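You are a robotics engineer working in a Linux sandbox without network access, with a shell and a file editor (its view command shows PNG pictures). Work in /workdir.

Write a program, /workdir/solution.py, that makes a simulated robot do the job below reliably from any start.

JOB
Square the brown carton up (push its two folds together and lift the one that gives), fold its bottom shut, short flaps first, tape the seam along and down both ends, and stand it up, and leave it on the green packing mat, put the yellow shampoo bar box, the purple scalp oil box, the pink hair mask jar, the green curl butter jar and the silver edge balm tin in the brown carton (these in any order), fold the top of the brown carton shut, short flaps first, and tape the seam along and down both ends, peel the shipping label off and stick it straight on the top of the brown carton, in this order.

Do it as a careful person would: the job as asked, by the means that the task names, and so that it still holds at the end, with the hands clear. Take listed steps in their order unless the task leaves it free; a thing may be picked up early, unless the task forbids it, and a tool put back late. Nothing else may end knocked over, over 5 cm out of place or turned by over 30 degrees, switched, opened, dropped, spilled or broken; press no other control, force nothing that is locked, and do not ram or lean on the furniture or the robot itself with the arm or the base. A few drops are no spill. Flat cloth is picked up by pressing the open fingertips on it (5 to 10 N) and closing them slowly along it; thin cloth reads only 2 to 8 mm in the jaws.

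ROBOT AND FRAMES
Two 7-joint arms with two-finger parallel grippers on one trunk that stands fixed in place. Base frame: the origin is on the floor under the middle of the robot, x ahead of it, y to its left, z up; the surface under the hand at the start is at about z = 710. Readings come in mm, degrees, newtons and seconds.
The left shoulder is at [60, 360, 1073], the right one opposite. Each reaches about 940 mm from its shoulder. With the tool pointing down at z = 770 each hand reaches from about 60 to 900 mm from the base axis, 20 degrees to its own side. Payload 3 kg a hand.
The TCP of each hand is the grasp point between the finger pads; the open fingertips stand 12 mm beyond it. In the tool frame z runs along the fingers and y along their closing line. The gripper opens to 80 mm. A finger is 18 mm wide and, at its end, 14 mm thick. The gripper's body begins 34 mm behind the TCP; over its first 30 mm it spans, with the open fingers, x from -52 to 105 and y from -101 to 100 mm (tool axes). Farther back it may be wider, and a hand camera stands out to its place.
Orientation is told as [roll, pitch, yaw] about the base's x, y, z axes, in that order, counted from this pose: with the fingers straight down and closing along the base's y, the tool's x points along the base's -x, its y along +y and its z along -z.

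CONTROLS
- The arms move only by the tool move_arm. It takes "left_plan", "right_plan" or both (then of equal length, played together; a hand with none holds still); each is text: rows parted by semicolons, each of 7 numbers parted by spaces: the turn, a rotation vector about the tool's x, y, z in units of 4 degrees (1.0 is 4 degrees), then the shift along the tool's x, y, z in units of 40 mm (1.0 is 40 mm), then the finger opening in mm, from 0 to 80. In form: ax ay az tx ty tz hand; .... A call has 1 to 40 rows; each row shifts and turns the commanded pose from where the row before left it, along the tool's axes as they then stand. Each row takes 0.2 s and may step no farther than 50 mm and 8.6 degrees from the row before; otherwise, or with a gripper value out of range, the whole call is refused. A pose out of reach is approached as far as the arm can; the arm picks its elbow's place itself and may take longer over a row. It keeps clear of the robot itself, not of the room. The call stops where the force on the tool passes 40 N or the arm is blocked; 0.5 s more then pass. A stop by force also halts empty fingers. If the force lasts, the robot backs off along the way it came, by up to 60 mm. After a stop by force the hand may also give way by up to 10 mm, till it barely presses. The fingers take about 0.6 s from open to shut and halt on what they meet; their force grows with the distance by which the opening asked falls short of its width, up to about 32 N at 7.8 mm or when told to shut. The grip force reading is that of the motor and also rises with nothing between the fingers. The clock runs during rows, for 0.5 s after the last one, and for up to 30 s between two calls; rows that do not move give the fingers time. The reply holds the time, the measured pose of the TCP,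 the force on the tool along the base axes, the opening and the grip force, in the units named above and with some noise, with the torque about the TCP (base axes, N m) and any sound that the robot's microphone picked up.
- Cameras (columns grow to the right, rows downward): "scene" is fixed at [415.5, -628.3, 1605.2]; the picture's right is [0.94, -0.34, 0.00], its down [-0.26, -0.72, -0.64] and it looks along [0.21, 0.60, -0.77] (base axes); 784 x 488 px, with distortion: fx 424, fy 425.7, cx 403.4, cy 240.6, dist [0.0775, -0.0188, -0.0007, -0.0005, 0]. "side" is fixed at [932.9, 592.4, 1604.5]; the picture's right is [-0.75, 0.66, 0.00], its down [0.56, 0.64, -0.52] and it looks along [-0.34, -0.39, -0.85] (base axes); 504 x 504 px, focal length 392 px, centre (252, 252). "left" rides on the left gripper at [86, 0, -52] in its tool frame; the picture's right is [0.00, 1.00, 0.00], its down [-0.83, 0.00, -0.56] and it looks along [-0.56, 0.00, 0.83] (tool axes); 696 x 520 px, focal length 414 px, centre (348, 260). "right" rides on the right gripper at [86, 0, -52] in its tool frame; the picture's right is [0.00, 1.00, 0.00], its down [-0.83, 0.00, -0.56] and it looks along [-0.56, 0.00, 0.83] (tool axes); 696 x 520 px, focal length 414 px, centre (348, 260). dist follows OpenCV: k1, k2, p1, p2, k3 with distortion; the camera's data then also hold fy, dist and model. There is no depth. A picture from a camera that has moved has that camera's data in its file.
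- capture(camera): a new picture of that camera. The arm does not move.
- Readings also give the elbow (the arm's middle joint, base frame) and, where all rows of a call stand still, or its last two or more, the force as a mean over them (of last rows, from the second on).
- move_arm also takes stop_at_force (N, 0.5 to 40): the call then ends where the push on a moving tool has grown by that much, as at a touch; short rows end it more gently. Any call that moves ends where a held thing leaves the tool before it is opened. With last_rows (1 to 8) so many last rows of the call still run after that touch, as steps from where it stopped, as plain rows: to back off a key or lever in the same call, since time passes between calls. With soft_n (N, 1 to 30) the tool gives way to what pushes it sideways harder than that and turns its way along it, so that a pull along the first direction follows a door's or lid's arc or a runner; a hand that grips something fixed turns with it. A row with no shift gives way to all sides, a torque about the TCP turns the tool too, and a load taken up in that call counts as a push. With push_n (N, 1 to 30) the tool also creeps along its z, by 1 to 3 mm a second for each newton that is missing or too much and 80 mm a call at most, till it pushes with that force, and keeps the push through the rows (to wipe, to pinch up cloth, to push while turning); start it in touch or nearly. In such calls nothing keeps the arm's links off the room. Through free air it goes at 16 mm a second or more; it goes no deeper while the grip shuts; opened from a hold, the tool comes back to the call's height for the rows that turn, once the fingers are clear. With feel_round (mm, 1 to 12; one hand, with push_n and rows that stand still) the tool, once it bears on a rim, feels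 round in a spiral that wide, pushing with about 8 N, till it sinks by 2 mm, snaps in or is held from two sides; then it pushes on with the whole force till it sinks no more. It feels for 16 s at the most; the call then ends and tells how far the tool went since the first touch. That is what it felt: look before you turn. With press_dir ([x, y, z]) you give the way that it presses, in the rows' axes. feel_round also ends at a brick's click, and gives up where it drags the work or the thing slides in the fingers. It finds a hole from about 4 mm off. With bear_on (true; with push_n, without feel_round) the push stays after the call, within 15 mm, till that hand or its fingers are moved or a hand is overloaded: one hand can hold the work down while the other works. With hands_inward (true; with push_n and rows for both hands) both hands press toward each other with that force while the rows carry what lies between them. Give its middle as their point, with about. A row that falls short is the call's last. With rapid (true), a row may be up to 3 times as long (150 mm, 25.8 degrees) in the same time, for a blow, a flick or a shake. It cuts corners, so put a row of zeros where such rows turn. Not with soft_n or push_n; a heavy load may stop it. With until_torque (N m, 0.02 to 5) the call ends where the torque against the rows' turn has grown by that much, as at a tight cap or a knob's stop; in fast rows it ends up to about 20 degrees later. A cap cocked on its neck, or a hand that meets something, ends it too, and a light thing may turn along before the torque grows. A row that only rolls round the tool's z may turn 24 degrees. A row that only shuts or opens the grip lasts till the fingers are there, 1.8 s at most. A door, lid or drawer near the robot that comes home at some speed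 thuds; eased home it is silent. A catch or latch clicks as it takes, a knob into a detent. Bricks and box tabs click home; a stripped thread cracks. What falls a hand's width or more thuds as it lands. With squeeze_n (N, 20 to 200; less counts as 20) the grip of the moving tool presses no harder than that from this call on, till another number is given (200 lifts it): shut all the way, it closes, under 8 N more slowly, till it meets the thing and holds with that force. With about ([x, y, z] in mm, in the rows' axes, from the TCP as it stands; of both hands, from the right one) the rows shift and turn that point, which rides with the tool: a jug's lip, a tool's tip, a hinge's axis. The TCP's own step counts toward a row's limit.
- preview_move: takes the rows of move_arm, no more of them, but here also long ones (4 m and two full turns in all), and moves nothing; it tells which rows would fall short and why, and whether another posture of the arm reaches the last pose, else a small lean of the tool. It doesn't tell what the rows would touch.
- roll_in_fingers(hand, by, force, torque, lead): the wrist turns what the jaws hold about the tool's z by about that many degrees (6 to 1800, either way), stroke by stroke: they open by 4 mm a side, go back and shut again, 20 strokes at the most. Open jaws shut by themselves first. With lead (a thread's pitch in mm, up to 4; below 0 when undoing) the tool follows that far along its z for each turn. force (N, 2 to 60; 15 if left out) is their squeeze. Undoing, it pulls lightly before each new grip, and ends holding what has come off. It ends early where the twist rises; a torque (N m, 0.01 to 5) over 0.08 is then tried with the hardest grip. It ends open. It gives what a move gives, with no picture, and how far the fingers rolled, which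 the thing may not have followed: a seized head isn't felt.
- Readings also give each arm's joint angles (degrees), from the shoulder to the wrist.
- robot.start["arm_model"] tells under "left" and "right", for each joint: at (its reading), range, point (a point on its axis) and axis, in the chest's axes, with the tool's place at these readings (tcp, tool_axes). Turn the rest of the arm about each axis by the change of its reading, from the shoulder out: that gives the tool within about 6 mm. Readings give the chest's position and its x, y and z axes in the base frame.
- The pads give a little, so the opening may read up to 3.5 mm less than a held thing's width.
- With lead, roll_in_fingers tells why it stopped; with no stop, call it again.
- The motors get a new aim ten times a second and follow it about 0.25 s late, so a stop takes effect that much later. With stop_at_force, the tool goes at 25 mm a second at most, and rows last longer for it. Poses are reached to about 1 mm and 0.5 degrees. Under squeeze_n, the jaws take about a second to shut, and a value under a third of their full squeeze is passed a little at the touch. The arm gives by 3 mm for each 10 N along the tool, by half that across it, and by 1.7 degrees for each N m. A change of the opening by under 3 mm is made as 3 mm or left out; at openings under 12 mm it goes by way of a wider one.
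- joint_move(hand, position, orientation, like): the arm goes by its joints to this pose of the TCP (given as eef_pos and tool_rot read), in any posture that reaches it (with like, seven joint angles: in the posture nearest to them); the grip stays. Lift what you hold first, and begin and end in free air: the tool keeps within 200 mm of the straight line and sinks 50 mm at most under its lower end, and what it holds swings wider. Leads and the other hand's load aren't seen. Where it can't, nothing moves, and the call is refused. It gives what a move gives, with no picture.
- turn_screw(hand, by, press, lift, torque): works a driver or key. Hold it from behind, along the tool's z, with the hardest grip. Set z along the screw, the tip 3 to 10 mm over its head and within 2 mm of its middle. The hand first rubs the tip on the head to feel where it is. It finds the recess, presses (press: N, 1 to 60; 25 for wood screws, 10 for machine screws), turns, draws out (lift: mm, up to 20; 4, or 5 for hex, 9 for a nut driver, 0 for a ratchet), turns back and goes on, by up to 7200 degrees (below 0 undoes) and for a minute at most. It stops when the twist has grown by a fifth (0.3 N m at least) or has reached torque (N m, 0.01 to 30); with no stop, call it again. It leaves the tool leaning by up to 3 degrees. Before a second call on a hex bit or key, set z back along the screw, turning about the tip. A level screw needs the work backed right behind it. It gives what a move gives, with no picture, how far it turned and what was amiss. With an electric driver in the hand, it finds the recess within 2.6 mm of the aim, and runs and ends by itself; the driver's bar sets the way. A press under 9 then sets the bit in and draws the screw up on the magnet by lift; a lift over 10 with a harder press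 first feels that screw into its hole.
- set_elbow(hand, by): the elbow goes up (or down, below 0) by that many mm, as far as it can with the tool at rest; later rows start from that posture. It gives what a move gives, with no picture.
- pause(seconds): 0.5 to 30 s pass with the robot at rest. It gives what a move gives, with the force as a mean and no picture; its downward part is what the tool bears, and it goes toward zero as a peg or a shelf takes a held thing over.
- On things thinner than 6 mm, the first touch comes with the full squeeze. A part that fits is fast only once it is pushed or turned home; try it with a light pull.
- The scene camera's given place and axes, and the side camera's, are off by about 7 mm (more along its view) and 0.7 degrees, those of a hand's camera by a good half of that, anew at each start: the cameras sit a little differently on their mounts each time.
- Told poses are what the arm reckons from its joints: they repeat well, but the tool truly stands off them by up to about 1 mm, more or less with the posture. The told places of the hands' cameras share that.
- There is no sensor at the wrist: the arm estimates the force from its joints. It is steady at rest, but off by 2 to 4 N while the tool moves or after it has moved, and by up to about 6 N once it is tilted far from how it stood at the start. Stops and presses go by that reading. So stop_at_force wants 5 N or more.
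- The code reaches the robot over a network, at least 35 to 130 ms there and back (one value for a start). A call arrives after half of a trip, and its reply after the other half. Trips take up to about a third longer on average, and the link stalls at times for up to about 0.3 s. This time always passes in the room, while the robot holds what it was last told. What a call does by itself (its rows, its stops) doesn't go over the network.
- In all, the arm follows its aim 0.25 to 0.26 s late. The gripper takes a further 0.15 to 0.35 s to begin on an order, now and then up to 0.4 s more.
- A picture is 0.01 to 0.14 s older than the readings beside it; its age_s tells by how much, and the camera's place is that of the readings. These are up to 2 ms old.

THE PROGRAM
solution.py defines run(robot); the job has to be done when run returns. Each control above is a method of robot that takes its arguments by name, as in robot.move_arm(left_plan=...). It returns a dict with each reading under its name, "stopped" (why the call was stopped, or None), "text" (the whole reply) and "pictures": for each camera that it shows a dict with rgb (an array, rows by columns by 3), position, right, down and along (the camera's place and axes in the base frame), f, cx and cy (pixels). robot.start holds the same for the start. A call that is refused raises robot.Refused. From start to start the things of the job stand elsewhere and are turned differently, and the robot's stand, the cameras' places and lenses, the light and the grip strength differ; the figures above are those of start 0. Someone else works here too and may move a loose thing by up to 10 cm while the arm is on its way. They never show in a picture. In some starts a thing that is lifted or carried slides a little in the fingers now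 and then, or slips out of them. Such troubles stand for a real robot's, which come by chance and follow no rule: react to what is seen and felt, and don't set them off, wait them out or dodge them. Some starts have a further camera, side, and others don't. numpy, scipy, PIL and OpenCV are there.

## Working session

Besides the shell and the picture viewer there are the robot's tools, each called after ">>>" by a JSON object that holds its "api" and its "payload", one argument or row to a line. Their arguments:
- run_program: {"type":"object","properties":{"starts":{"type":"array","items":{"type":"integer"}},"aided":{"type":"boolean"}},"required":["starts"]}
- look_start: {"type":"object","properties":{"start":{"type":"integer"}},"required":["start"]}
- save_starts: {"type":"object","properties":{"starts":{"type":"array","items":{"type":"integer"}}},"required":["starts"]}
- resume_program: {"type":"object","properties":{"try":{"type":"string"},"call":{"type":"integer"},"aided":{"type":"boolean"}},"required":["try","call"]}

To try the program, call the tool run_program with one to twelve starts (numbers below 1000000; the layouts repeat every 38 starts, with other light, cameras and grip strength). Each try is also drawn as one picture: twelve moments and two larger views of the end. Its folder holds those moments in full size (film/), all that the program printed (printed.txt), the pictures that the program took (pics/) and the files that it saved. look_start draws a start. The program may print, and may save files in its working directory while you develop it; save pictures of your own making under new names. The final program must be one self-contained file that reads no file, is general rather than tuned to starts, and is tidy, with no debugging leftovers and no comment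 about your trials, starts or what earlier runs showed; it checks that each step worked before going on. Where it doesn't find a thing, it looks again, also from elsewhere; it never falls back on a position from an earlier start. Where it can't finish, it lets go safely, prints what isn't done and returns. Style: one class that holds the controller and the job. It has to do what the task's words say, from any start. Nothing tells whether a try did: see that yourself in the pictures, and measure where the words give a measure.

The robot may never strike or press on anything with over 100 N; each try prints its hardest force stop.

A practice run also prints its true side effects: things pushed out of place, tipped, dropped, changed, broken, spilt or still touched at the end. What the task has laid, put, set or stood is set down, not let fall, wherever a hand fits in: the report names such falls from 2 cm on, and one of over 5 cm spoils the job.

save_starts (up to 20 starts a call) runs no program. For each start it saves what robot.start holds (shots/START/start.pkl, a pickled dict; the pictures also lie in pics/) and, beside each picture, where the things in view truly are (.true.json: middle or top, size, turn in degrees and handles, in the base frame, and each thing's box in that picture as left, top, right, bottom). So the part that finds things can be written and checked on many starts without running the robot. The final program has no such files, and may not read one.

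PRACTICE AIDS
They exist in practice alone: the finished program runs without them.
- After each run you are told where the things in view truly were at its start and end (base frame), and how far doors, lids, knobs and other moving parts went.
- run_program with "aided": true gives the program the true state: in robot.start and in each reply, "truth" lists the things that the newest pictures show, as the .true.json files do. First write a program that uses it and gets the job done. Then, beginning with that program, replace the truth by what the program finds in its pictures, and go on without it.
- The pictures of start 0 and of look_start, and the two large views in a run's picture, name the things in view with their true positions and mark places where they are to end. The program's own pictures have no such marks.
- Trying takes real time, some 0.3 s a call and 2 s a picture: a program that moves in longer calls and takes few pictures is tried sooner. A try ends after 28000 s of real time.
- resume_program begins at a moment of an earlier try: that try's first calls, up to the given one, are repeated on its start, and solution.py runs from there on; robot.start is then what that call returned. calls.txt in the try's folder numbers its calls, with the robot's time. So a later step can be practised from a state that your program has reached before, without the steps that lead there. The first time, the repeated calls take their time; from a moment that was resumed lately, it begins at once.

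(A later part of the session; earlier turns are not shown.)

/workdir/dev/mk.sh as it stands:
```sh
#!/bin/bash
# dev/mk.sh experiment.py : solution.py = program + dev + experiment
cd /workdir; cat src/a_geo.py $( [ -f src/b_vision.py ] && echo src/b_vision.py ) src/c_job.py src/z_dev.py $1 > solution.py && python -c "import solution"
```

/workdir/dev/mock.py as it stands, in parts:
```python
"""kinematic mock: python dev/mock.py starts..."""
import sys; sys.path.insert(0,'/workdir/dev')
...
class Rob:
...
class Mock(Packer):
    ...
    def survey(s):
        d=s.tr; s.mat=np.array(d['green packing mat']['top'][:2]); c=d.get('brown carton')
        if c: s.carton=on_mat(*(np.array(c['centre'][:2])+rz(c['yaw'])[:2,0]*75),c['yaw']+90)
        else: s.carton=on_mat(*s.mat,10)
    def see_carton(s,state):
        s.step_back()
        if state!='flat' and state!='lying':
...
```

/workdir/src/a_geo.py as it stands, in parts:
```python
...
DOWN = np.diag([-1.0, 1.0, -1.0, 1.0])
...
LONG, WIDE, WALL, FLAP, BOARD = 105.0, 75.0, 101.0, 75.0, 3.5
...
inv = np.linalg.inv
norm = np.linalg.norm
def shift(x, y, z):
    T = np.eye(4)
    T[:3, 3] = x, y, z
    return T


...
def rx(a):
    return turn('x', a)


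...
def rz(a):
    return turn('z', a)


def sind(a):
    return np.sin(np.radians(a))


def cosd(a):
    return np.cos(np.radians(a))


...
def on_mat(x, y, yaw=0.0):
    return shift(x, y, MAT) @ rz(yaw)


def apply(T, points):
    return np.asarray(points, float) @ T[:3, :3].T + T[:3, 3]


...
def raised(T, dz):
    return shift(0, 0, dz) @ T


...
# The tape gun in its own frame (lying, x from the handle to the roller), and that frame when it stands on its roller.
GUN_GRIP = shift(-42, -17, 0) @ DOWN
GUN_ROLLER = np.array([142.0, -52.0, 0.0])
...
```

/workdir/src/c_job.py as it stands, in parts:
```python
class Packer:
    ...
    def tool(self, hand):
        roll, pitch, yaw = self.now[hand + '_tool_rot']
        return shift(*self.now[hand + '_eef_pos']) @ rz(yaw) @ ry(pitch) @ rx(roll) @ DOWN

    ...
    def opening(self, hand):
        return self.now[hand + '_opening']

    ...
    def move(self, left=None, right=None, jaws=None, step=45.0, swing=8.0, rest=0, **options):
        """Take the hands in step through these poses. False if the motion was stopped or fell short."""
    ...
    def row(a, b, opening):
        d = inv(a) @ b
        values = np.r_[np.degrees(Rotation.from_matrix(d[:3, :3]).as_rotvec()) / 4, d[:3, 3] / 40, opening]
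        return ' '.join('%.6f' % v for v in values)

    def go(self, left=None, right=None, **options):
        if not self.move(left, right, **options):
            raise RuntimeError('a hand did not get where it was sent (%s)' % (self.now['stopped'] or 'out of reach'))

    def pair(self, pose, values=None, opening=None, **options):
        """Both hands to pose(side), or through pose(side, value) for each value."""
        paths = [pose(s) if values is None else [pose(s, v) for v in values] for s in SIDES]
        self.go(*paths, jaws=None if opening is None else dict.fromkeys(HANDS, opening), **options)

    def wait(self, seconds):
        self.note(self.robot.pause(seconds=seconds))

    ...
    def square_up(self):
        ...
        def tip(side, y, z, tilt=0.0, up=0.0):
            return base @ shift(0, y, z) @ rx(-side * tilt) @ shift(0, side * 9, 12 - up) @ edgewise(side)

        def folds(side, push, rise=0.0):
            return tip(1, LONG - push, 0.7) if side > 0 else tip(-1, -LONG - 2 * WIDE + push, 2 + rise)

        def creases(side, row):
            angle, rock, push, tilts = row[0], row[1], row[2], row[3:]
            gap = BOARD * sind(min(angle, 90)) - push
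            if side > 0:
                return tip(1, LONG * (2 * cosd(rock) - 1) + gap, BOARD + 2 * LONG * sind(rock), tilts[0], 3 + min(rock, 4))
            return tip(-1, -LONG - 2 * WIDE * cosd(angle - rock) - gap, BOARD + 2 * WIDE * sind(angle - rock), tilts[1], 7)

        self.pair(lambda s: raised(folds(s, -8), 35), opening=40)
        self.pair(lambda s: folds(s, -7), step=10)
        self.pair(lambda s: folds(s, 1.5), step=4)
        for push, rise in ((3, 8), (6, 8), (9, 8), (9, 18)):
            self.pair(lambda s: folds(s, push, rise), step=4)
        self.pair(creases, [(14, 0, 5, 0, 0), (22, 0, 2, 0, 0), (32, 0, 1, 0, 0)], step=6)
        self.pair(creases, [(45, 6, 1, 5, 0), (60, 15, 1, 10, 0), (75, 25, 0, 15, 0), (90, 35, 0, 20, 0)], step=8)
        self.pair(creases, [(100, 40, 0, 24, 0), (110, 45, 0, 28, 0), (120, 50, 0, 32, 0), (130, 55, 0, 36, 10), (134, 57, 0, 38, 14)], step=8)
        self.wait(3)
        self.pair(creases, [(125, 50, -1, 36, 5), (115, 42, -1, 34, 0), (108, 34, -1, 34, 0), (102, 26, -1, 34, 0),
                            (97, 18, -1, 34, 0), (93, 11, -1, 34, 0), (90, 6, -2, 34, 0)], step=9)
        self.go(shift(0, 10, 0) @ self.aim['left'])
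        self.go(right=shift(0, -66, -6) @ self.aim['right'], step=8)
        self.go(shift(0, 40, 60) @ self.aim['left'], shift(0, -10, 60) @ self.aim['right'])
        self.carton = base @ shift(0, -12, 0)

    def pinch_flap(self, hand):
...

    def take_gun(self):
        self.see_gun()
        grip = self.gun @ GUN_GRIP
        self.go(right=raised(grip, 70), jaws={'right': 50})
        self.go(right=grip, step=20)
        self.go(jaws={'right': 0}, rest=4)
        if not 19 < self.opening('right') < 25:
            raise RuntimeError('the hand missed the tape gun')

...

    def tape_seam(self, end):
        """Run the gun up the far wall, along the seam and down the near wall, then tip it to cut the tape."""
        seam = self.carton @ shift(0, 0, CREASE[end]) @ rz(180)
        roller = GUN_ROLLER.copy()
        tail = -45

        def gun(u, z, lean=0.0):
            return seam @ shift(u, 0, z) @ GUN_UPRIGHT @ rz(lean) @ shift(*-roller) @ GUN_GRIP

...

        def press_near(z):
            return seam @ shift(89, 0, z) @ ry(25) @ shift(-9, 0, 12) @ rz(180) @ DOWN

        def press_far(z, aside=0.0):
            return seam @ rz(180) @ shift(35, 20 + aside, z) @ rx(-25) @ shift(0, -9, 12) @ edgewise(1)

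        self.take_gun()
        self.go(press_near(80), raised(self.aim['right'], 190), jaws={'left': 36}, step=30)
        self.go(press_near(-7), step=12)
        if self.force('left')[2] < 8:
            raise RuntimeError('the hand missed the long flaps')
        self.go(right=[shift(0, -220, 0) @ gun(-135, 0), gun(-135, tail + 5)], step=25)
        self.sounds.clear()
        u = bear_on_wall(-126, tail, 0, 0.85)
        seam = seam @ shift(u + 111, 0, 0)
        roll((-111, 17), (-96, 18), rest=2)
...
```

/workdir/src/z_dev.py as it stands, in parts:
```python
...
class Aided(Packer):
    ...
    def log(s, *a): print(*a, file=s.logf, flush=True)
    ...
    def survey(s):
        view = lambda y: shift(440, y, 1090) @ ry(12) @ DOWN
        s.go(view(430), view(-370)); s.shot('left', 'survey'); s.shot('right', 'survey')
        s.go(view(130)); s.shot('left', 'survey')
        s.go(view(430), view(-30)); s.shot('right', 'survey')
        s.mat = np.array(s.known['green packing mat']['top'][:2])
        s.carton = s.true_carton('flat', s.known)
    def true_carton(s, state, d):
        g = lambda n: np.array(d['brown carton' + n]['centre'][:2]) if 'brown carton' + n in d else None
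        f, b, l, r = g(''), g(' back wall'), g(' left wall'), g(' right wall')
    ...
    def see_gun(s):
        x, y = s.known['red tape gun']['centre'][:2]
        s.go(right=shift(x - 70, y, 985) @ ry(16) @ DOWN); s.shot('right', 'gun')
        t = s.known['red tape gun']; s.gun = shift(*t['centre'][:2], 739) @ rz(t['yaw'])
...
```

```bash
cd /workdir && python - <<'E'
p='src/c_job.py'; s=open(p).read()
a=s.index("        def folds(side, push, rise=0.0):"); b=s.index("        self.carton = base @ shift(0, -12, 0)")
s=s[:a]+'''        def folds(side, push, rise=0.0):
            # Both hands lean left, so that they bear on the long walls and the short walls are free to swing out.
            return tip(1, LONG - push, 1.5, 8) if side > 0 else tip(-1, -LONG - 2 * WIDE + push + rise / 28, 1 + rise, -8)

        def creases(side, row):
            angle, rock, push, tilts = row[0], row[1], row[2], row[3:]
            gap = BOARD * sind(min(angle, 90)) - push
            if side > 0:
                return tip(1, LONG * (2 * cosd(rock) - 1) + gap, BOARD + 2 * LONG * sind(rock), tilts[0], 3 + min(rock, 4))
            return tip(-1, -LONG - 2 * WIDE * cosd(angle - rock) - gap, BOARD + 2 * WIDE * sind(angle - rock), tilts[1], 3)

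        self.pair(lambda s: raised(folds(s, -9), 35), opening=40)
        self.pair(lambda s: folds(s, -8), step=10)
        self.pair(lambda s, v: folds(s, *v), [(4, 0), (7, 28), (14, 28)], step=4, rest=1)
        self.pair(creases, [(15, 0, 7, 4, -5), (22, 0, 3, 0, 0), (32, 0, 1, 0, 0)], step=6, rest=1)
        if norm(self.tool('left')[:3, 3] - self.tool('right')[:3, 3]) > 373:
            self.pair(lambda s, v: folds(s, *v), [(4, 28), (4, 0), (-9, 0)], step=6)
            raise RuntimeError('the folds did not give')
        self.pair(creases, [(45, 6, 1, 5, 0), (60, 15, 1, 10, 0), (75, 25, 0, 15, 0), (90, 35, 0, 20, 0), (100, 40, 0, 24, 0),
                            (110, 45, 0, 28, 0), (120, 50, 0, 32, 0), (130, 55, 0, 36, 10), (134, 57, 0, 38, 14)], step=8)
        self.wait(4)
        self.pair(creases, [(125, 50, -1, 36, 5), (115, 42, -1, 34, 0), (108, 34, -1, 34, 0), (102, 26, -1, 34, 0),
                            (97, 18, -2, 34, 0), (93, 11, -3, 34, 0), (90, 6, -4, 34, 0)], step=9)
        self.go(shift(0, 12, 0) @ self.aim['left'], shift(0, -15, 8) @ self.aim['right'], step=5)
        self.go(shift(0, 40, 60) @ self.aim['left'], shift(0, -50, 40) @ self.aim['right'])
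'''+s[b:]
a=s.index("    def take_gun(self):"); b=s.index("    def tape_seam(self, end):")
s=s[:a]+'''    def gun_grip(self):
        """The grasp on the handle, leaning left as far as the hand needs to stay over the label feeder."""
        for tilt in range(0, 15, 2):
            grip = self.gun @ GUN_GRIP @ rx(tilt)
            body = apply(inv(self.label) @ grip, [(x, y, -34) for x in (-20, 20) for y in range(-101, 0, 10)])
            if not np.any((np.abs(body[:, :2] - FEEDER_MIDDLE) < 68).all(1) & (body[:, 2] < 2)):
                break
        return grip, tilt

    def take_gun(self):
        self.see_gun()
        grip, _ = self.gun_grip()
        self.go(right=grip @ shift(0, 0, -70), jaws={'right': 50})
        self.go(right=grip, step=20)
        self.go(jaws={'right': 0}, rest=4)
        self.go(right=raised(grip, 40), step=15)
        if not 19 < self.opening('right') < 25:
            raise RuntimeError('the hand missed the tape gun')

    def put_gun_back(self):
        grip, tilt = self.gun_grip()
        grip = grip @ rx(-tilt / 2)
        self.go(right=[shift(-30, 0, 190) @ grip, raised(grip, 30)], step=25)
        self.move(right=raised(grip, -4), step=5, stop_at_force=5)
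        self.go(jaws={'right': 50}, rest=1)
        self.go(right=raised(grip, 120))

'''+s[b:]
s=s.replace("raised(self.aim['right'], 190), jaws={'left': 36}, step=30)","raised(self.gun @ GUN_GRIP, 190), jaws={'left': 36}, step=30)")
open(p,'w').write(s)
p='src/a_geo.py'; s=open(p).read()
s=s.replace("GUN_GRIP = shift(-42, -17, 0) @ DOWN","GUN_GRIP = shift(-42, -17, 1) @ DOWN")
s+="FEEDER_MIDDLE = np.array([26.0, 0.0])\n"
open(p,'w').write(s)
p='src/z_dev.py'; s=open(p).read()
s=s.replace("        s.carton = s.true_carton('flat', s.known)\n","        s.carton = s.true_carton('flat', s.known)\n        t = s.known['shipping label']; s.label = shift(*t['centre'][:2], 785) @ rz(t['yaw'] + 90)\n")
open(p,'w').write(s)
p='dev/mock.py'; s=open(p).read()
s=s.replace("        else: s.carton=on_mat(*s.mat,10)\n","        else: s.carton=on_mat(*s.mat,10)\n        t=d['shipping label']; s.label=shift(*t['centre'][:2],785)@rz(t['yaw']+90)\n")
open(p,'w').write(s)
E
cat > /tmp/q.py <<'E'
import sys; sys.path.insert(0,'/workdir/dev')
from mock import *
o=[]
for k in range(38):
    m=Mock(Rob(k),k); m.survey()
    if 'red tape gun' in m.tr: m.see_gun(); g,t=m.gun_grip(); o.append((k,t))
print(o, np.round(g[:3,2],2))
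E
python /tmp/q.py; python dev/mock.py 19 | grep -v "^LR fold"; dev/mk.sh
```

```text
[(0, 0), (2, 0), (3, 8), (4, 8), (6, 10), (8, 10), (9, 8), (13, 10), (14, 10), (16, 0), (17, 10), (18, 0), (19, 12), (20, 0), (21, 10), (23, 0), (25, 10), (26, 12), (28, 0), (29, 12), (30, 10), (32, 0), (34, 12), (35, 0), (36, 0), (37, 10)] [-0.   -0.17 -0.98]
t 605.1999999999999
r tape_seam:384 JUMP 19(0)
```

>>> {"api": "run_program", "payload": {
  "starts": [0,1,19,28],
  "aided": true
}}

```text
start 0: the program ran to its end; ended at 212 s after 108 calls; force stops 0; side effects: none; picture: runs/059_start0/film.png
truly, at the start (base frame, mm): brown carton middle [675.0, 123.0, 714.0], turned -85.0 degrees; green packing mat top [660.0, 55.0, 712.0], turned -90.0 degrees; yellow shampoo bar box middle [687.0, 489.0, 725.0], turned -23.0 degrees; brown carton inside top [631.0, 119.0, 790.0], turned -85.0 degrees; purple scalp oil box middle [729.0, 384.0, 727.0], turned -65.0 degrees; pink hair mask jar middle [592.0, 341.0, 731.0], turned 34.0 degrees; green curl butter jar middle [403.0, 332.0, 731.0], turned 111.0 degrees; silver edge balm tin middle [920.0, 211.0, 724.0], turned 70.0 degrees; shipping label middle [706.0, -417.0, 785.0], turned -95.0 degrees; brown carton back bottom flap middle [600.0, -34.0, 723.0], turned to 0.0 degrees (shut 90.0, open 0.0); brown carton right bottom flap middle [607.0, -64.0, 716.0], turned to -0.0 degrees (shut 90.0, open 0.0); brown carton back wall middle [689.0, -26.0, 723.0], turned to 178.0 degrees (shut 90.0, open 0.0); brown carton front bottom flap middle [586.0, 115.0, 714.0], turned to 0.0 degrees (shut 90.0, open 0.0); brown carton right wall middle [692.0, -56.0, 716.0], turned to 2.0 degrees (shut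 90.0, open 0.0); brown carton left bottom flap middle [588.0, 146.0, 720.0], turned to 0.0 degrees (shut 90.0, open 0.0); red tape gun middle [620.0, -250.0, 739.0], turned 0.0 degrees
truly, at the end (base frame, mm): brown carton middle [641.0, -105.0, 838.0], turned 1.0 degrees; green packing mat top [660.0, 55.0, 712.0], turned -90.0 degrees; yellow shampoo bar box middle [687.0, 489.0, 725.0], turned -23.0 degrees; brown carton inside top [640.0, -28.0, 883.0], turned 1.0 degrees; purple scalp oil box middle [729.0, 384.0, 727.0], turned -65.0 degrees; pink hair mask jar middle [592.0, 341.0, 731.0], turned 34.0 degrees; green curl butter jar middle [403.0, 332.0, 731.0], turned 111.0 degrees; silver edge balm tin middle [920.0, 211.0, 724.0], turned 70.0 degrees; shipping label middle [706.0, -417.0, 785.0], turned -95.0 degrees; red tape gun middle [620.0, -251.0, 739.0], turned 0.0 degrees; brown carton front top flap middle [641.0, -104.0, 750.0], turned to 1.5 degrees (shut 90.0, open 0.0); brown carton front bottom flap middle [640.0, -67.0, 889.0], turned to 90.3 degrees (shut 90.0, open 0.0); brown carton back bottom flap middle [646.0, 10.0, 889.0], turned to 90.3 degrees (shut 90.0, open 0.0); brown carton back wall middle [645.0, 48.0, 838.0], turned to 92.6 degrees (shut 90.0, open 0.0); brown carton left bottom flap middle [574.0, -31.0, 885.0], turned to 91.0 degrees (shut 90.0, open 0.0); brown carton left wall middle [536.0, -30.0, 838.0], turned to 87.4 degrees (shut 90.0, open 0.0)
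truly, parts that move: brown carton back bottom flap turns from 90 (shut) to 0 (open) degrees: 0 at the start, -2.3 to 90.3 on the way, 90.3 at the end; brown carton right bottom flap turns from 90 (shut) to 0 (open) degrees: -0 at the start, -0 to 151.6 on the way, 90.3 at the end; brown carton back wall turns from 90 (shut) to 0 (open) degrees: 178 at the start, 45 to 178 on the way, 92.6 at the end; brown carton front bottom flap turns from 90 (shut) to 0 (open) degrees: 0 at the start, -1.2 to 90.3 on the way, 90.3 at the end; brown carton right wall turns from 90 (shut) to 0 (open) degrees: 2 at the start, 2 to 135 on the way, 87.4 at the end; brown carton left bottom flap turns from 90 (shut) to 0 (open) degrees: 0 at the start, 0 to 154.6 on the way, 91 at the end; brown carton left wall turns from 90 (shut) to 0 (open) degrees: 2 at the start, 2 to 135 on the way, 87.4 at the end; brown carton left top flap turns from 90 (shut) to 0 (open) degrees: 0 at the start, 0 to 0 on the way, 0 at the end
FAILED the tape did not run all the way [('tape_seam', 556)]

start 1: the program ran to its end; ended at 224 s after 107 calls; force stops 0; side effects: none; picture: runs/059_start1/film.png
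truly, at the start (base frame, mm): brown carton middle [697.0, 243.0, 714.0], turned -147.0 degrees; green packing mat top [760.0, 155.0, 712.0], turned -90.0 degrees; yellow shampoo bar box middle [585.0, 519.0, 725.0], turned 135.0 degrees; brown carton inside top [673.0, 281.0, 790.0], turned -147.0 degrees; purple scalp oil box middle [792.0, 544.0, 727.0], turned -161.0 degrees; pink hair mask jar middle [881.0, 450.0, 731.0], turned 81.0 degrees; green curl butter jar middle [654.0, 613.0, 731.0], turned 45.0 degrees; silver edge balm tin middle [782.0, 408.0, 724.0], turned 80.0 degrees; shipping label middle [651.0, -298.0, 785.0], turned -99.0 degrees; brown carton right top flap middle [592.0, 74.0, 716.0], turned to -0.0 degrees (shut 90.0, open 0.0); brown carton back top flap middle [620.0, 87.0, 723.0], turned to 0.0 degrees (shut 90.0, open 0.0); brown carton back wall middle [571.0, 162.0, 723.0], turned to 178.0 degrees (shut 90.0, open 0.0); brown carton front bottom flap middle [649.0, 318.0, 714.0], turned to 0.0 degrees (shut 90.0, open 0.0); brown carton left bottom flap middle [676.0, 331.0, 720.0], turned to 0.0 degrees (shut 90.0, open 0.0); brown carton back bottom flap middle [523.0, 236.0, 723.0], turned to 0.0 degrees (shut 90.0, open 0.0); brown carton right bottom flap middle [500.0, 216.0, 716.0], turned to -0.0 degrees (shut 90.0, open 0.0)
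truly, at the end (base frame, mm): brown carton middle [664.0, 9.0, 838.0], turned -19.0 degrees; green packing mat top [760.0, 155.0, 712.0], turned -90.0 degrees; yellow shampoo bar box middle [585.0, 519.0, 725.0], turned 135.0 degrees; brown carton inside top [689.0, 82.0, 883.0], turned -19.0 degrees; purple scalp oil box middle [792.0, 544.0, 727.0], turned -161.0 degrees; pink hair mask jar middle [881.0, 450.0, 731.0], turned 81.0 degrees; green curl butter jar middle [654.0, 613.0, 731.0], turned 45.0 degrees; silver edge balm tin middle [782.0, 408.0, 724.0], turned 80.0 degrees; shipping label middle [651.0, -298.0, 785.0], turned -99.0 degrees; red tape gun middle [805.0, -144.0, 739.0], turned -4.0 degrees; label feeder middle [677.0, -302.0, 747.0], turned -99.0 degrees; brown carton right wall middle [793.0, 45.0, 838.0], turned to 87.4 degrees (shut 90.0, open 0.0); brown carton back bottom flap middle [708.0, 116.0, 889.0], turned to 90.3 degrees (shut 90.0, open 0.0); brown carton right bottom flap middle [758.0, 59.0, 885.0], turned to 90.3 degrees (shut 90.0, open 0.0); brown carton front bottom flap middle [676.0, 45.0, 889.0], turned to 90.3 degrees (shut 90.0, open 0.0); brown carton front top flap middle [664.0, 10.0, 750.0], turned to 1.1 degrees (shut 90.0, open 0.0)
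truly, parts that move: brown carton right top flap turns from 90 (shut) to 0 (open) degrees: -0 at the start, -0 to -0 on the way, -0 at the end; brown carton back top flap turns from 90 (shut) to 0 (open) degrees: 0 at the start, 0 to 0 on the way, 0 at the end; brown carton back wall turns from 90 (shut) to 0 (open) degrees: 178 at the start, 45 to 178 on the way, 92.6 at the end; brown carton front bottom flap turns from 90 (shut) to 0 (open) degrees: 0 at the start, -1.2 to 90.3 on the way, 90.3 at the end; brown carton left bottom flap turns from 90 (shut) to 0 (open) degrees: 0 at the start, 0 to 154.4 on the way, 90.6 at the end; brown carton back bottom flap turns from 90 (shut) to 0 (open) degrees: 0 at the start, -2.3 to 90.3 on the way, 90.3 at the end; brown carton right bottom flap turns from 90 (shut) to 0 (open) degrees: -0 at the start, -0 to 147.7 on the way, 90.3 at the end; brown carton right wall turns from 90 (shut) to 0 (open) degrees: 2 at the start, 2 to 135 on the way, 87.4 at the end
FAILED the tape did not run all the way [('tape_seam', 556)]

start 19: the program ran to its end; ended at 20 s after 16 calls; force stops 1, the hardest at 59 N; side effects: pk carton left bottom is still touched; pk carton left top is still touched; pk carton back top is still touched; picture: runs/059_start19/film.png
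truly, at the start (base frame, mm): brown carton middle [507.0, -6.0, 715.0], turned 167.0 degrees; green packing mat top [610.0, 5.0, 712.0], turned -90.0 degrees; yellow shampoo bar box middle [378.0, 316.0, 725.0], turned -56.0 degrees; brown carton inside top [515.0, 38.0, 792.0], turned 167.0 degrees; purple scalp oil box middle [740.0, 249.0, 727.0], turned -177.0 degrees; pink hair mask jar middle [724.0, 319.0, 731.0], turned -160.0 degrees; green curl butter jar middle [542.0, 348.0, 731.0], turned 83.0 degrees; silver edge balm tin middle [830.0, 312.0, 724.0], turned -94.0 degrees; shipping label middle [624.0, -432.0, 785.0], turned -89.0 degrees; brown carton left top flap middle [516.0, -95.0, 723.0], turned to 0.0 degrees (shut 90.0, open 0.0); brown carton front top flap middle [486.0, -92.0, 715.0], turned to 0.1 degrees (shut 90.0, open 0.0); brown carton left wall middle [536.0, -13.0, 723.0], turned to 2.0 degrees (shut 90.0, open 0.0); brown carton back bottom flap middle [381.0, 116.0, 720.0], turned to 0.0 degrees (shut 90.0, open 0.0); red tape gun middle [628.0, -290.0, 739.0], turned 0.0 degrees; brown carton right bottom flap middle [351.0, 119.0, 712.0], turned to -0.0 degrees (shut 90.0, open 0.0); brown carton front bottom flap middle [527.0, 81.0, 716.0], turned to 0.3 degrees (shut 90.0, open 0.0)
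truly, at the end (base frame, mm): brown carton middle [569.0, 14.0, 714.0], turned -178.0 degrees; green packing mat top [610.0, 5.0, 712.0], turned -90.0 degrees; yellow shampoo bar box middle [378.0, 316.0, 725.0], turned -56.0 degrees; brown carton inside top [568.0, 58.0, 791.0], turned -178.0 degrees; purple scalp oil box middle [740.0, 249.0, 727.0], turned -177.0 degrees; pink hair mask jar middle [724.0, 319.0, 731.0], turned -160.0 degrees; green curl butter jar middle [542.0, 348.0, 731.0], turned 83.0 degrees; silver edge balm tin middle [830.0, 312.0, 724.0], turned -94.0 degrees; shipping label middle [624.0, -432.0, 785.0], turned -89.0 degrees; brown carton front bottom flap middle [566.0, 102.0, 714.0], turned to -0.0 degrees (shut 90.0, open 0.0); brown carton front top flap middle [572.0, -75.0, 714.0], turned to 0.0 degrees (shut 90.0, open 0.0); brown carton left bottom flap middle [596.0, 99.0, 720.0], turned to 0.4 degrees (shut 90.0, open 0.0); brown carton back top flap middle [422.0, -80.0, 721.0], turned to 2.1 degrees (shut 90.0, open 0.0); brown carton left top flap middle [602.0, -70.0, 720.0], turned to 0.1 degrees (shut 90.0, open 0.0); brown carton back bottom flap middle [416.0, 97.0, 722.0], turned to 1.5 degrees (shut 90.0, open 0.0); brown carton right top flap middle [392.0, -77.0, 715.0], turned to -1.6 degrees (shut 90.0, open 0.0)
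truly, parts that move: brown carton left top flap turns from 90 (shut) to 0 (open) degrees: 0 at the start, 0 to 0.3 on the way, 0.1 at the end; brown carton front top flap turns from 90 (shut) to 0 (open) degrees: 0.1 at the start, 0 to 0.1 on the way, 0 at the end; brown carton left wall turns from 90 (shut) to 0 (open) degrees: 2 at the start, 2 to 2 on the way, 2 at the end; brown carton back bottom flap turns from 90 (shut) to 0 (open) degrees: 0 at the start, 0 to 1.5 on the way, 1.5 at the end; brown carton right bottom flap turns from 90 (shut) to 0 (open) degrees: -0 at the start, -0 to -0 on the way, -0 at the end; brown carton front bottom flap turns from 90 (shut) to 0 (open) degrees: 0.3 at the start, -0.1 to 0.3 on the way, -0 at the end; brown carton left bottom flap turns from 90 (shut) to 0 (open) degrees: 0 at the start, 0 to 0.5 on the way, 0.4 at the end; brown carton back wall turns from 90 (shut) to 0 (open) degrees: 178 at the start, 178 to 178 on the way, 178 at the end
FAILED a hand did not get where it was sent (stopped in row 15 (right hand): the force on the tool passed its limit at 59 N (the readings are from after the stop); the commanded pose is now the measured one) [('align_flat', 323), ('pair', 251), ('go', 246)]

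start 28: the program ran to its end; ended at 207 s after 105 calls; force stops 0; side effects: none; picture: runs/059_start28/film.png
truly, at the start (base frame, mm): brown carton middle [624.0, 121.0, 714.0], turned -99.0 degrees; green packing mat top [660.0, 55.0, 712.0], turned -90.0 degrees; yellow shampoo bar box middle [743.0, 443.0, 725.0], turned -3.0 degrees; brown carton inside top [580.0, 128.0, 790.0], turned -99.0 degrees; purple scalp oil box middle [681.0, 324.0, 727.0], turned 159.0 degrees; pink hair mask jar middle [469.0, 297.0, 731.0], turned 44.0 degrees; green curl butter jar middle [538.0, 427.0, 731.0], turned 76.0 degrees; silver edge balm tin middle [459.0, 169.0, 724.0], turned -141.0 degrees; shipping label middle [479.0, -404.0, 785.0], turned -94.0 degrees; brown carton right wall middle [595.0, -57.0, 716.0], turned to 2.0 degrees (shut 90.0, open 0.0); brown carton right bottom flap middle [511.0, -43.0, 716.0], turned to -0.0 degrees (shut 90.0, open 0.0); brown carton back wall middle [600.0, -27.0, 723.0], turned to 178.0 degrees (shut 90.0, open 0.0); brown carton back bottom flap middle [512.0, -12.0, 723.0], turned to 0.0 degrees (shut 90.0, open 0.0); brown carton right top flap middle [679.0, -70.0, 716.0], turned to -0.0 degrees (shut 90.0, open 0.0); brown carton back top flap middle [688.0, -41.0, 723.0], turned to 0.0 degrees (shut 90.0, open 0.0); red tape gun middle [669.0, -239.0, 739.0], turned 0.0 degrees
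truly, at the end (base frame, mm): brown carton middle [639.0, -100.0, 838.0], turned 1.0 degrees; green packing mat top [660.0, 55.0, 712.0], turned -90.0 degrees; yellow shampoo bar box middle [743.0, 443.0, 725.0], turned -3.0 degrees; purple scalp oil box middle [671.0, 300.0, 727.0], turned 171.0 degrees; pink hair mask jar middle [469.0, 297.0, 731.0], turned 44.0 degrees; green curl butter jar middle [538.0, 427.0, 731.0], turned 76.0 degrees; silver edge balm tin middle [459.0, 169.0, 724.0], turned -141.0 degrees; shipping label middle [479.0, -404.0, 785.0], turned -94.0 degrees; red tape gun middle [669.0, -238.0, 739.0], turned 0.0 degrees; brown carton front top flap middle [639.0, -99.0, 750.0], turned to 0.8 degrees (shut 90.0, open 0.0); brown carton front bottom flap middle [639.0, -62.0, 889.0], turned to 90.3 degrees (shut 90.0, open 0.0); label feeder middle [505.0, -406.0, 747.0], turned -94.0 degrees; brown carton back bottom flap middle [644.0, 16.0, 889.0], turned to 90.3 degrees (shut 90.0, open 0.0); brown carton back wall middle [644.0, 54.0, 838.0], turned to 92.6 degrees (shut 90.0, open 0.0); brown carton left bottom flap middle [573.0, -25.0, 885.0], turned to 90.2 degrees (shut 90.0, open 0.0); brown carton left wall middle [535.0, -24.0, 838.0], turned to 87.4 degrees (shut 90.0, open 0.0)
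truly, parts that move: brown carton right wall turns from 90 (shut) to 0 (open) degrees: 2 at the start, 2 to 135 on the way, 87.4 at the end; brown carton right bottom flap turns from 90 (shut) to 0 (open) degrees: -0 at the start, -0 to 153.3 on the way, 90.3 at the end; brown carton back wall turns from 90 (shut) to 0 (open) degrees: 178 at the start, 45 to 178 on the way, 92.6 at the end; brown carton back bottom flap turns from 90 (shut) to 0 (open) degrees: 0 at the start, -2.5 to 90.3 on the way, 90.3 at the end; brown carton right top flap turns from 90 (shut) to 0 (open) degrees: -0 at the start, -0 to -0 on the way, -0 at the end; brown carton back top flap turns from 90 (shut) to 0 (open) degrees: 0 at the start, 0 to 0 on the way, 0 at the end; brown carton left bottom flap turns from 90 (shut) to 0 (open) degrees: 0 at the start, 0 to 152.2 on the way, 90.2 at the end; brown carton front bottom flap turns from 90 (shut) to 0 (open) degrees: 0 at the start, -1.1 to 90.3 on the way, 90.3 at the end
FAILED the tape did not run all the way [('tape_seam', 556)]
```

```bash
cd /workdir && cat > dev/lg.sh <<'E'
#!/bin/bash
# dev/lg.sh run from to [hand L|R|B]
sed -n "/$2/,/$3/p" /workdir/runs/$1/log.txt | sed 's/  */ /g; s/ o79.9//g; s/ o80.0//g; s/the force on the tool //; s/ (the readings.*//; s/; the commanded.*//' | { case "$4" in R) sed 's/ \[[^|]*| / /';; L) sed 's/ | \[[^ ]* F[^ ]* M[^ ]*\( o[0-9.]*\)\?/ /';; *) cat;; esac; } | cut -c1-${5:-170}
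E
chmod +x dev/lg.sh; dev/lg.sh 059_start0 take_gun FAILED R | sed 's/ C\[.*heard/ heard/; s/ C\[.*//' ; for s in 1 28; do grep -o "heard.*" runs/059_start$s/log.txt | tr '\n' '|'; echo; done; dev/lg.sh 059_start19 align_flat FAILED; grep LOOK runs/059_start{0,1,28}/log.txt | cut -d: -f2 | cut -c1-120 | sed 's/C\[.*t[0-9]* //'
```

```text
 138 take_gun:475 [578,-267,810] F[-1,0,0] M-0.2 o50.1
 139 take_gun:476 [578,-267,741] F[0,1,-2] M-0.09 o50.1
 142 take_gun:477 [578,-267,741] F[0,0,-2] M-0.08 o21.8
 143 take_gun:478 [577,-267,781] F[-1,0,-6] M0.3 o21.8
 146 tape_seam:524 [577,-267,930] F[0,1,-6] M0.31 o21.8
 148 tape_seam:525 [577,-267,931] F[0,1,-5] M0.34 o21.8
 153 tape_seam:528 [811,-26,1033] F[0,-1,-6] M0.19 o21.8
 155 bear_on_wall:506 [802,-26,1028] F[-1,0,-4] M0.15 o21.8
 156 bear_on_wall:510 [793,-26,1029] F[-1,0,-6] M-0.24 o21.8
 158 bear_on_wall:510 [790,-26,1030] F[3,0,-6] M-0.57 o21.8 heard: rip
 159 bear_on_wall:510 [789,-26,1029] F[5,-1,-4] M-0.71 o22.1
 162 tape_seam:532 [772,-25,1092] F[0,0,-5] M0.14 o21.8 heard: rip
 164 tape_seam:535 [770,-25,1086] F[0,1,3] M0.25 o21.8 heard: rip
 167 tape_seam:540 [677,-26,1086] F[-2,0,4] M0.39 o21.8 heard: rip, rip
 172 tape_seam:541 [676,-25,1086] F[-1,-1,6] M0.37 o21.8
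 178 tape_seam:542 [475,-25,1070] F[0,2,-1] M-0.3 o21.8 heard: rip, rip, rip, rip
 180 tape_seam:543 [475,-26,1071] F[-2,-1,2] M-0.29 o22.1
 182 tape_seam:544 [474,-25,1071] F[-1,0,2] M-0.3 o22.1
 184 tape_seam:545 [400,-25,1036] F[-3,1,-4] M0.26 o21.8 heard: rip
 186 bear_on_wall:506 [393,-25,1017] F[-3,0,-5] M0.39 o21.8
 188 bear_on_wall:510 [400,-25,1018] F[-5,-1,-5] M0.88 o21.8 heard: rip
 189 bear_on_wall:510 [402,-25,1017] F[-7,-2,-5] M0.98 o22.1
 190 bear_on_wall:510 [403,-25,1017] F[-6,-2,-5] M0.98 o22.1
 191 bear_on_wall:510 [404,-25,1017] F[-6,-2,-5] M1.02 o22.1
 193 tape_seam:547 [404,-25,984] F[-6,0,-4] M1.03 o22.1 heard: rip
 194 tape_seam:551 [414,-25,993] F[-5,0,-6] M1.02 o22.4
 195 tape_seam:551 [423,-25,998] F[-6,-1,-6] M0.95 o22.4
 196 tape_seam:551 [430,-25,1004] F[-7,-1,-6] M0.88 o22.4 heard: snap
 198 tape_seam:552 [387,-25,1024] F[-1,-1,-4] M0.28 o22.4
 202 tape_seam:553 [457,-195,1134] F[-3,-1,-6] M0.33 o22.4
 206 put_gun_back:485 [576,-268,770] F[0,2,-6] M0.24 o21.8
 209 put_gun_back:486 [576,-268,741] F[0,0,-3] M0.31 o21.8
 210 put_gun_back:487 [576,-268,741] F[0,0,0] M-0.02 o49.8
 211 put_gun_back:488 [579,-267,860] F[0,0,-3] M0.08 o49.8
FAILED the tape did not run all the way
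heard: rip|heard: rip, rip|heard: rip, rip|heard: rip, rip, rip, rip, rip|heard: rip|heard: rip|heard: rip|heard: snap|
heard: rip|heard: rip|heard: rip|heard: rip, rip|heard: rip, rip, rip, rip|heard: rip|heard: rip|heard: rip|heard: snap|
 14 align_flat:319 [483,109,784] F[0,0,2] M0.01 o30.5 | [386,-86,784] F[0,-2,2] M-0.08 o29.5 C[507,-6,715] y167 t2 
 15 align_flat:320 [483,108,738] F[1,0,4] M-0.02 o30.5 | [386,-86,738] F[1,0,1] M0.04 o29.5 C[507,-6,714] y167 t1 
 17 align_flat:321 [483,108,737] F[-3,3,20] M-0.21 o29.8 | [386,-86,735] F[-2,-2,14] M0.09 o29.8 C[507,-6,714] y167 t0 btf=2 rtf=-2 
 20 align_flat:323 [519,114,737] F[2,0,5] M0.0 o30.5 | [504,-100,735] F[-12,-1,9] M-0.11 o27.5 C[569,14,714] y-178 t0 btf=2 rtf=-2 stopped in row 15 (right hand): passed 
 q [40,35,-9,129,31,16,-88] [23,34,6,131,0,14,-62]
FAILED a hand did not get where it was sent (stopped in row 15 (right hand): passed its limit at 59 N
LOOK flat [682,48] 5.0 off [0,0] 0 lw=2 rw=2
LOOK flat [643,55] 0.0 off [3,0] 0 lw=2 rw=2
LOOK lying [646,114] -1.0 off [3,-4] -1 lw=88 rw=88
LOOK tube [630,62] 90.0 off [0,2] 0 lw=86 rw=86
LOOK tube [604,58] 93.0 off [-26,-4] 3 lbf=93 lw=87 rbf=92 rw=87
LOOK tube [642,-24] 0.0 off [2,2] 0 lbf=93 lw=87 rbf=92
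LOOK bottom roof [642,-25] 0.0 off [0,-2] 0 bbf=51 fbf=52 lbf=91 lw=87 rbf=89
LOOK flat [634,202] -57.0 off [0,0] 0 lw=2 rw=2
LOOK flat [688,157] -1.0 off [-2,2] -1 lw=2 rw=2
LOOK lying [689,216] -1.0 off [0,-4] 0 lw=88 rw=88
LOOK tube [680,99] 90.0 off [0,4] 0 lw=85 rw=85
LOOK tube [652,94] 93.0 off [-28,-5] 3 lbf=92 lw=87 rbf=92 rw=87
LOOK tube [692,75] -20.0 off [2,0] 0 lbf=91 lw=87 rbf=87 rw=87
LOOK bottom roof [692,73] -20.0 off [0,-2] 0 bbf=52 fbf=52 lbf=91 lw=87 rbf=89 rw=87
LOOK flat [612,47] -9.0 off [0,0] 0 lw=2 rw=2
LOOK flat [640,55] -1.0 off [0,0] -1 lw=2 rw=2
LOOK lying [643,116] -2.0 off [2,-3] -1 lw=87 rw=87
LOOK tube [630,61] 90.0 off [0,1] 0 lw=86 rw=86
LOOK tube [604,60] 92.0 off [-26,-2] 2 lbf=91 lw=87 rbf=93 rw=87
LOOK tube [641,-24] 0.0 off [1,1] 0 lbf=89 lw=88 rbf=90
LOOK bottom roof [640,-22] 0.0 off [0,2] 0 bbf=51 fbf=52 lbf=89 lw=87 rbf=90
```

```bash
cd /workdir && python - <<'E'
import cv2, glob, numpy as np
ims=[]
for s in (0,28):
    for c,(x0,y0,w,h) in (('scene',(250,60,260,220)),('side',(150,120,260,220))):
        f=glob.glob(f'runs/059_start{s}/*failed_{c}.png')[0]; im=cv2.imread(f); ims.append(cv2.resize(im,(int(im.shape[1]*400/im.shape[0]),400)))
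cv2.imwrite('v/a.png',np.vstack([np.hstack(ims[:2]),cv2.resize(np.hstack(ims[2:]),(np.hstack(ims[:2]).shape[1],400))]))
E
grep -c . runs/059_start0/calls.txt; tail -4 runs/059_start0/calls.txt; grep -a -o "heard[^|]*" runs/036_start0/printed.txt runs/05[01]_start0/printed.txt | cut -d: -f3 | tr '\n' '|' | cut -c1-900
```

```text
108
105 210.1 s move_arm
106 211.3 s move_arm
107 211.4 s capture
108 211.6 s capture
 snap| rip| snap, rip| rip| rip| rip| rip|
```

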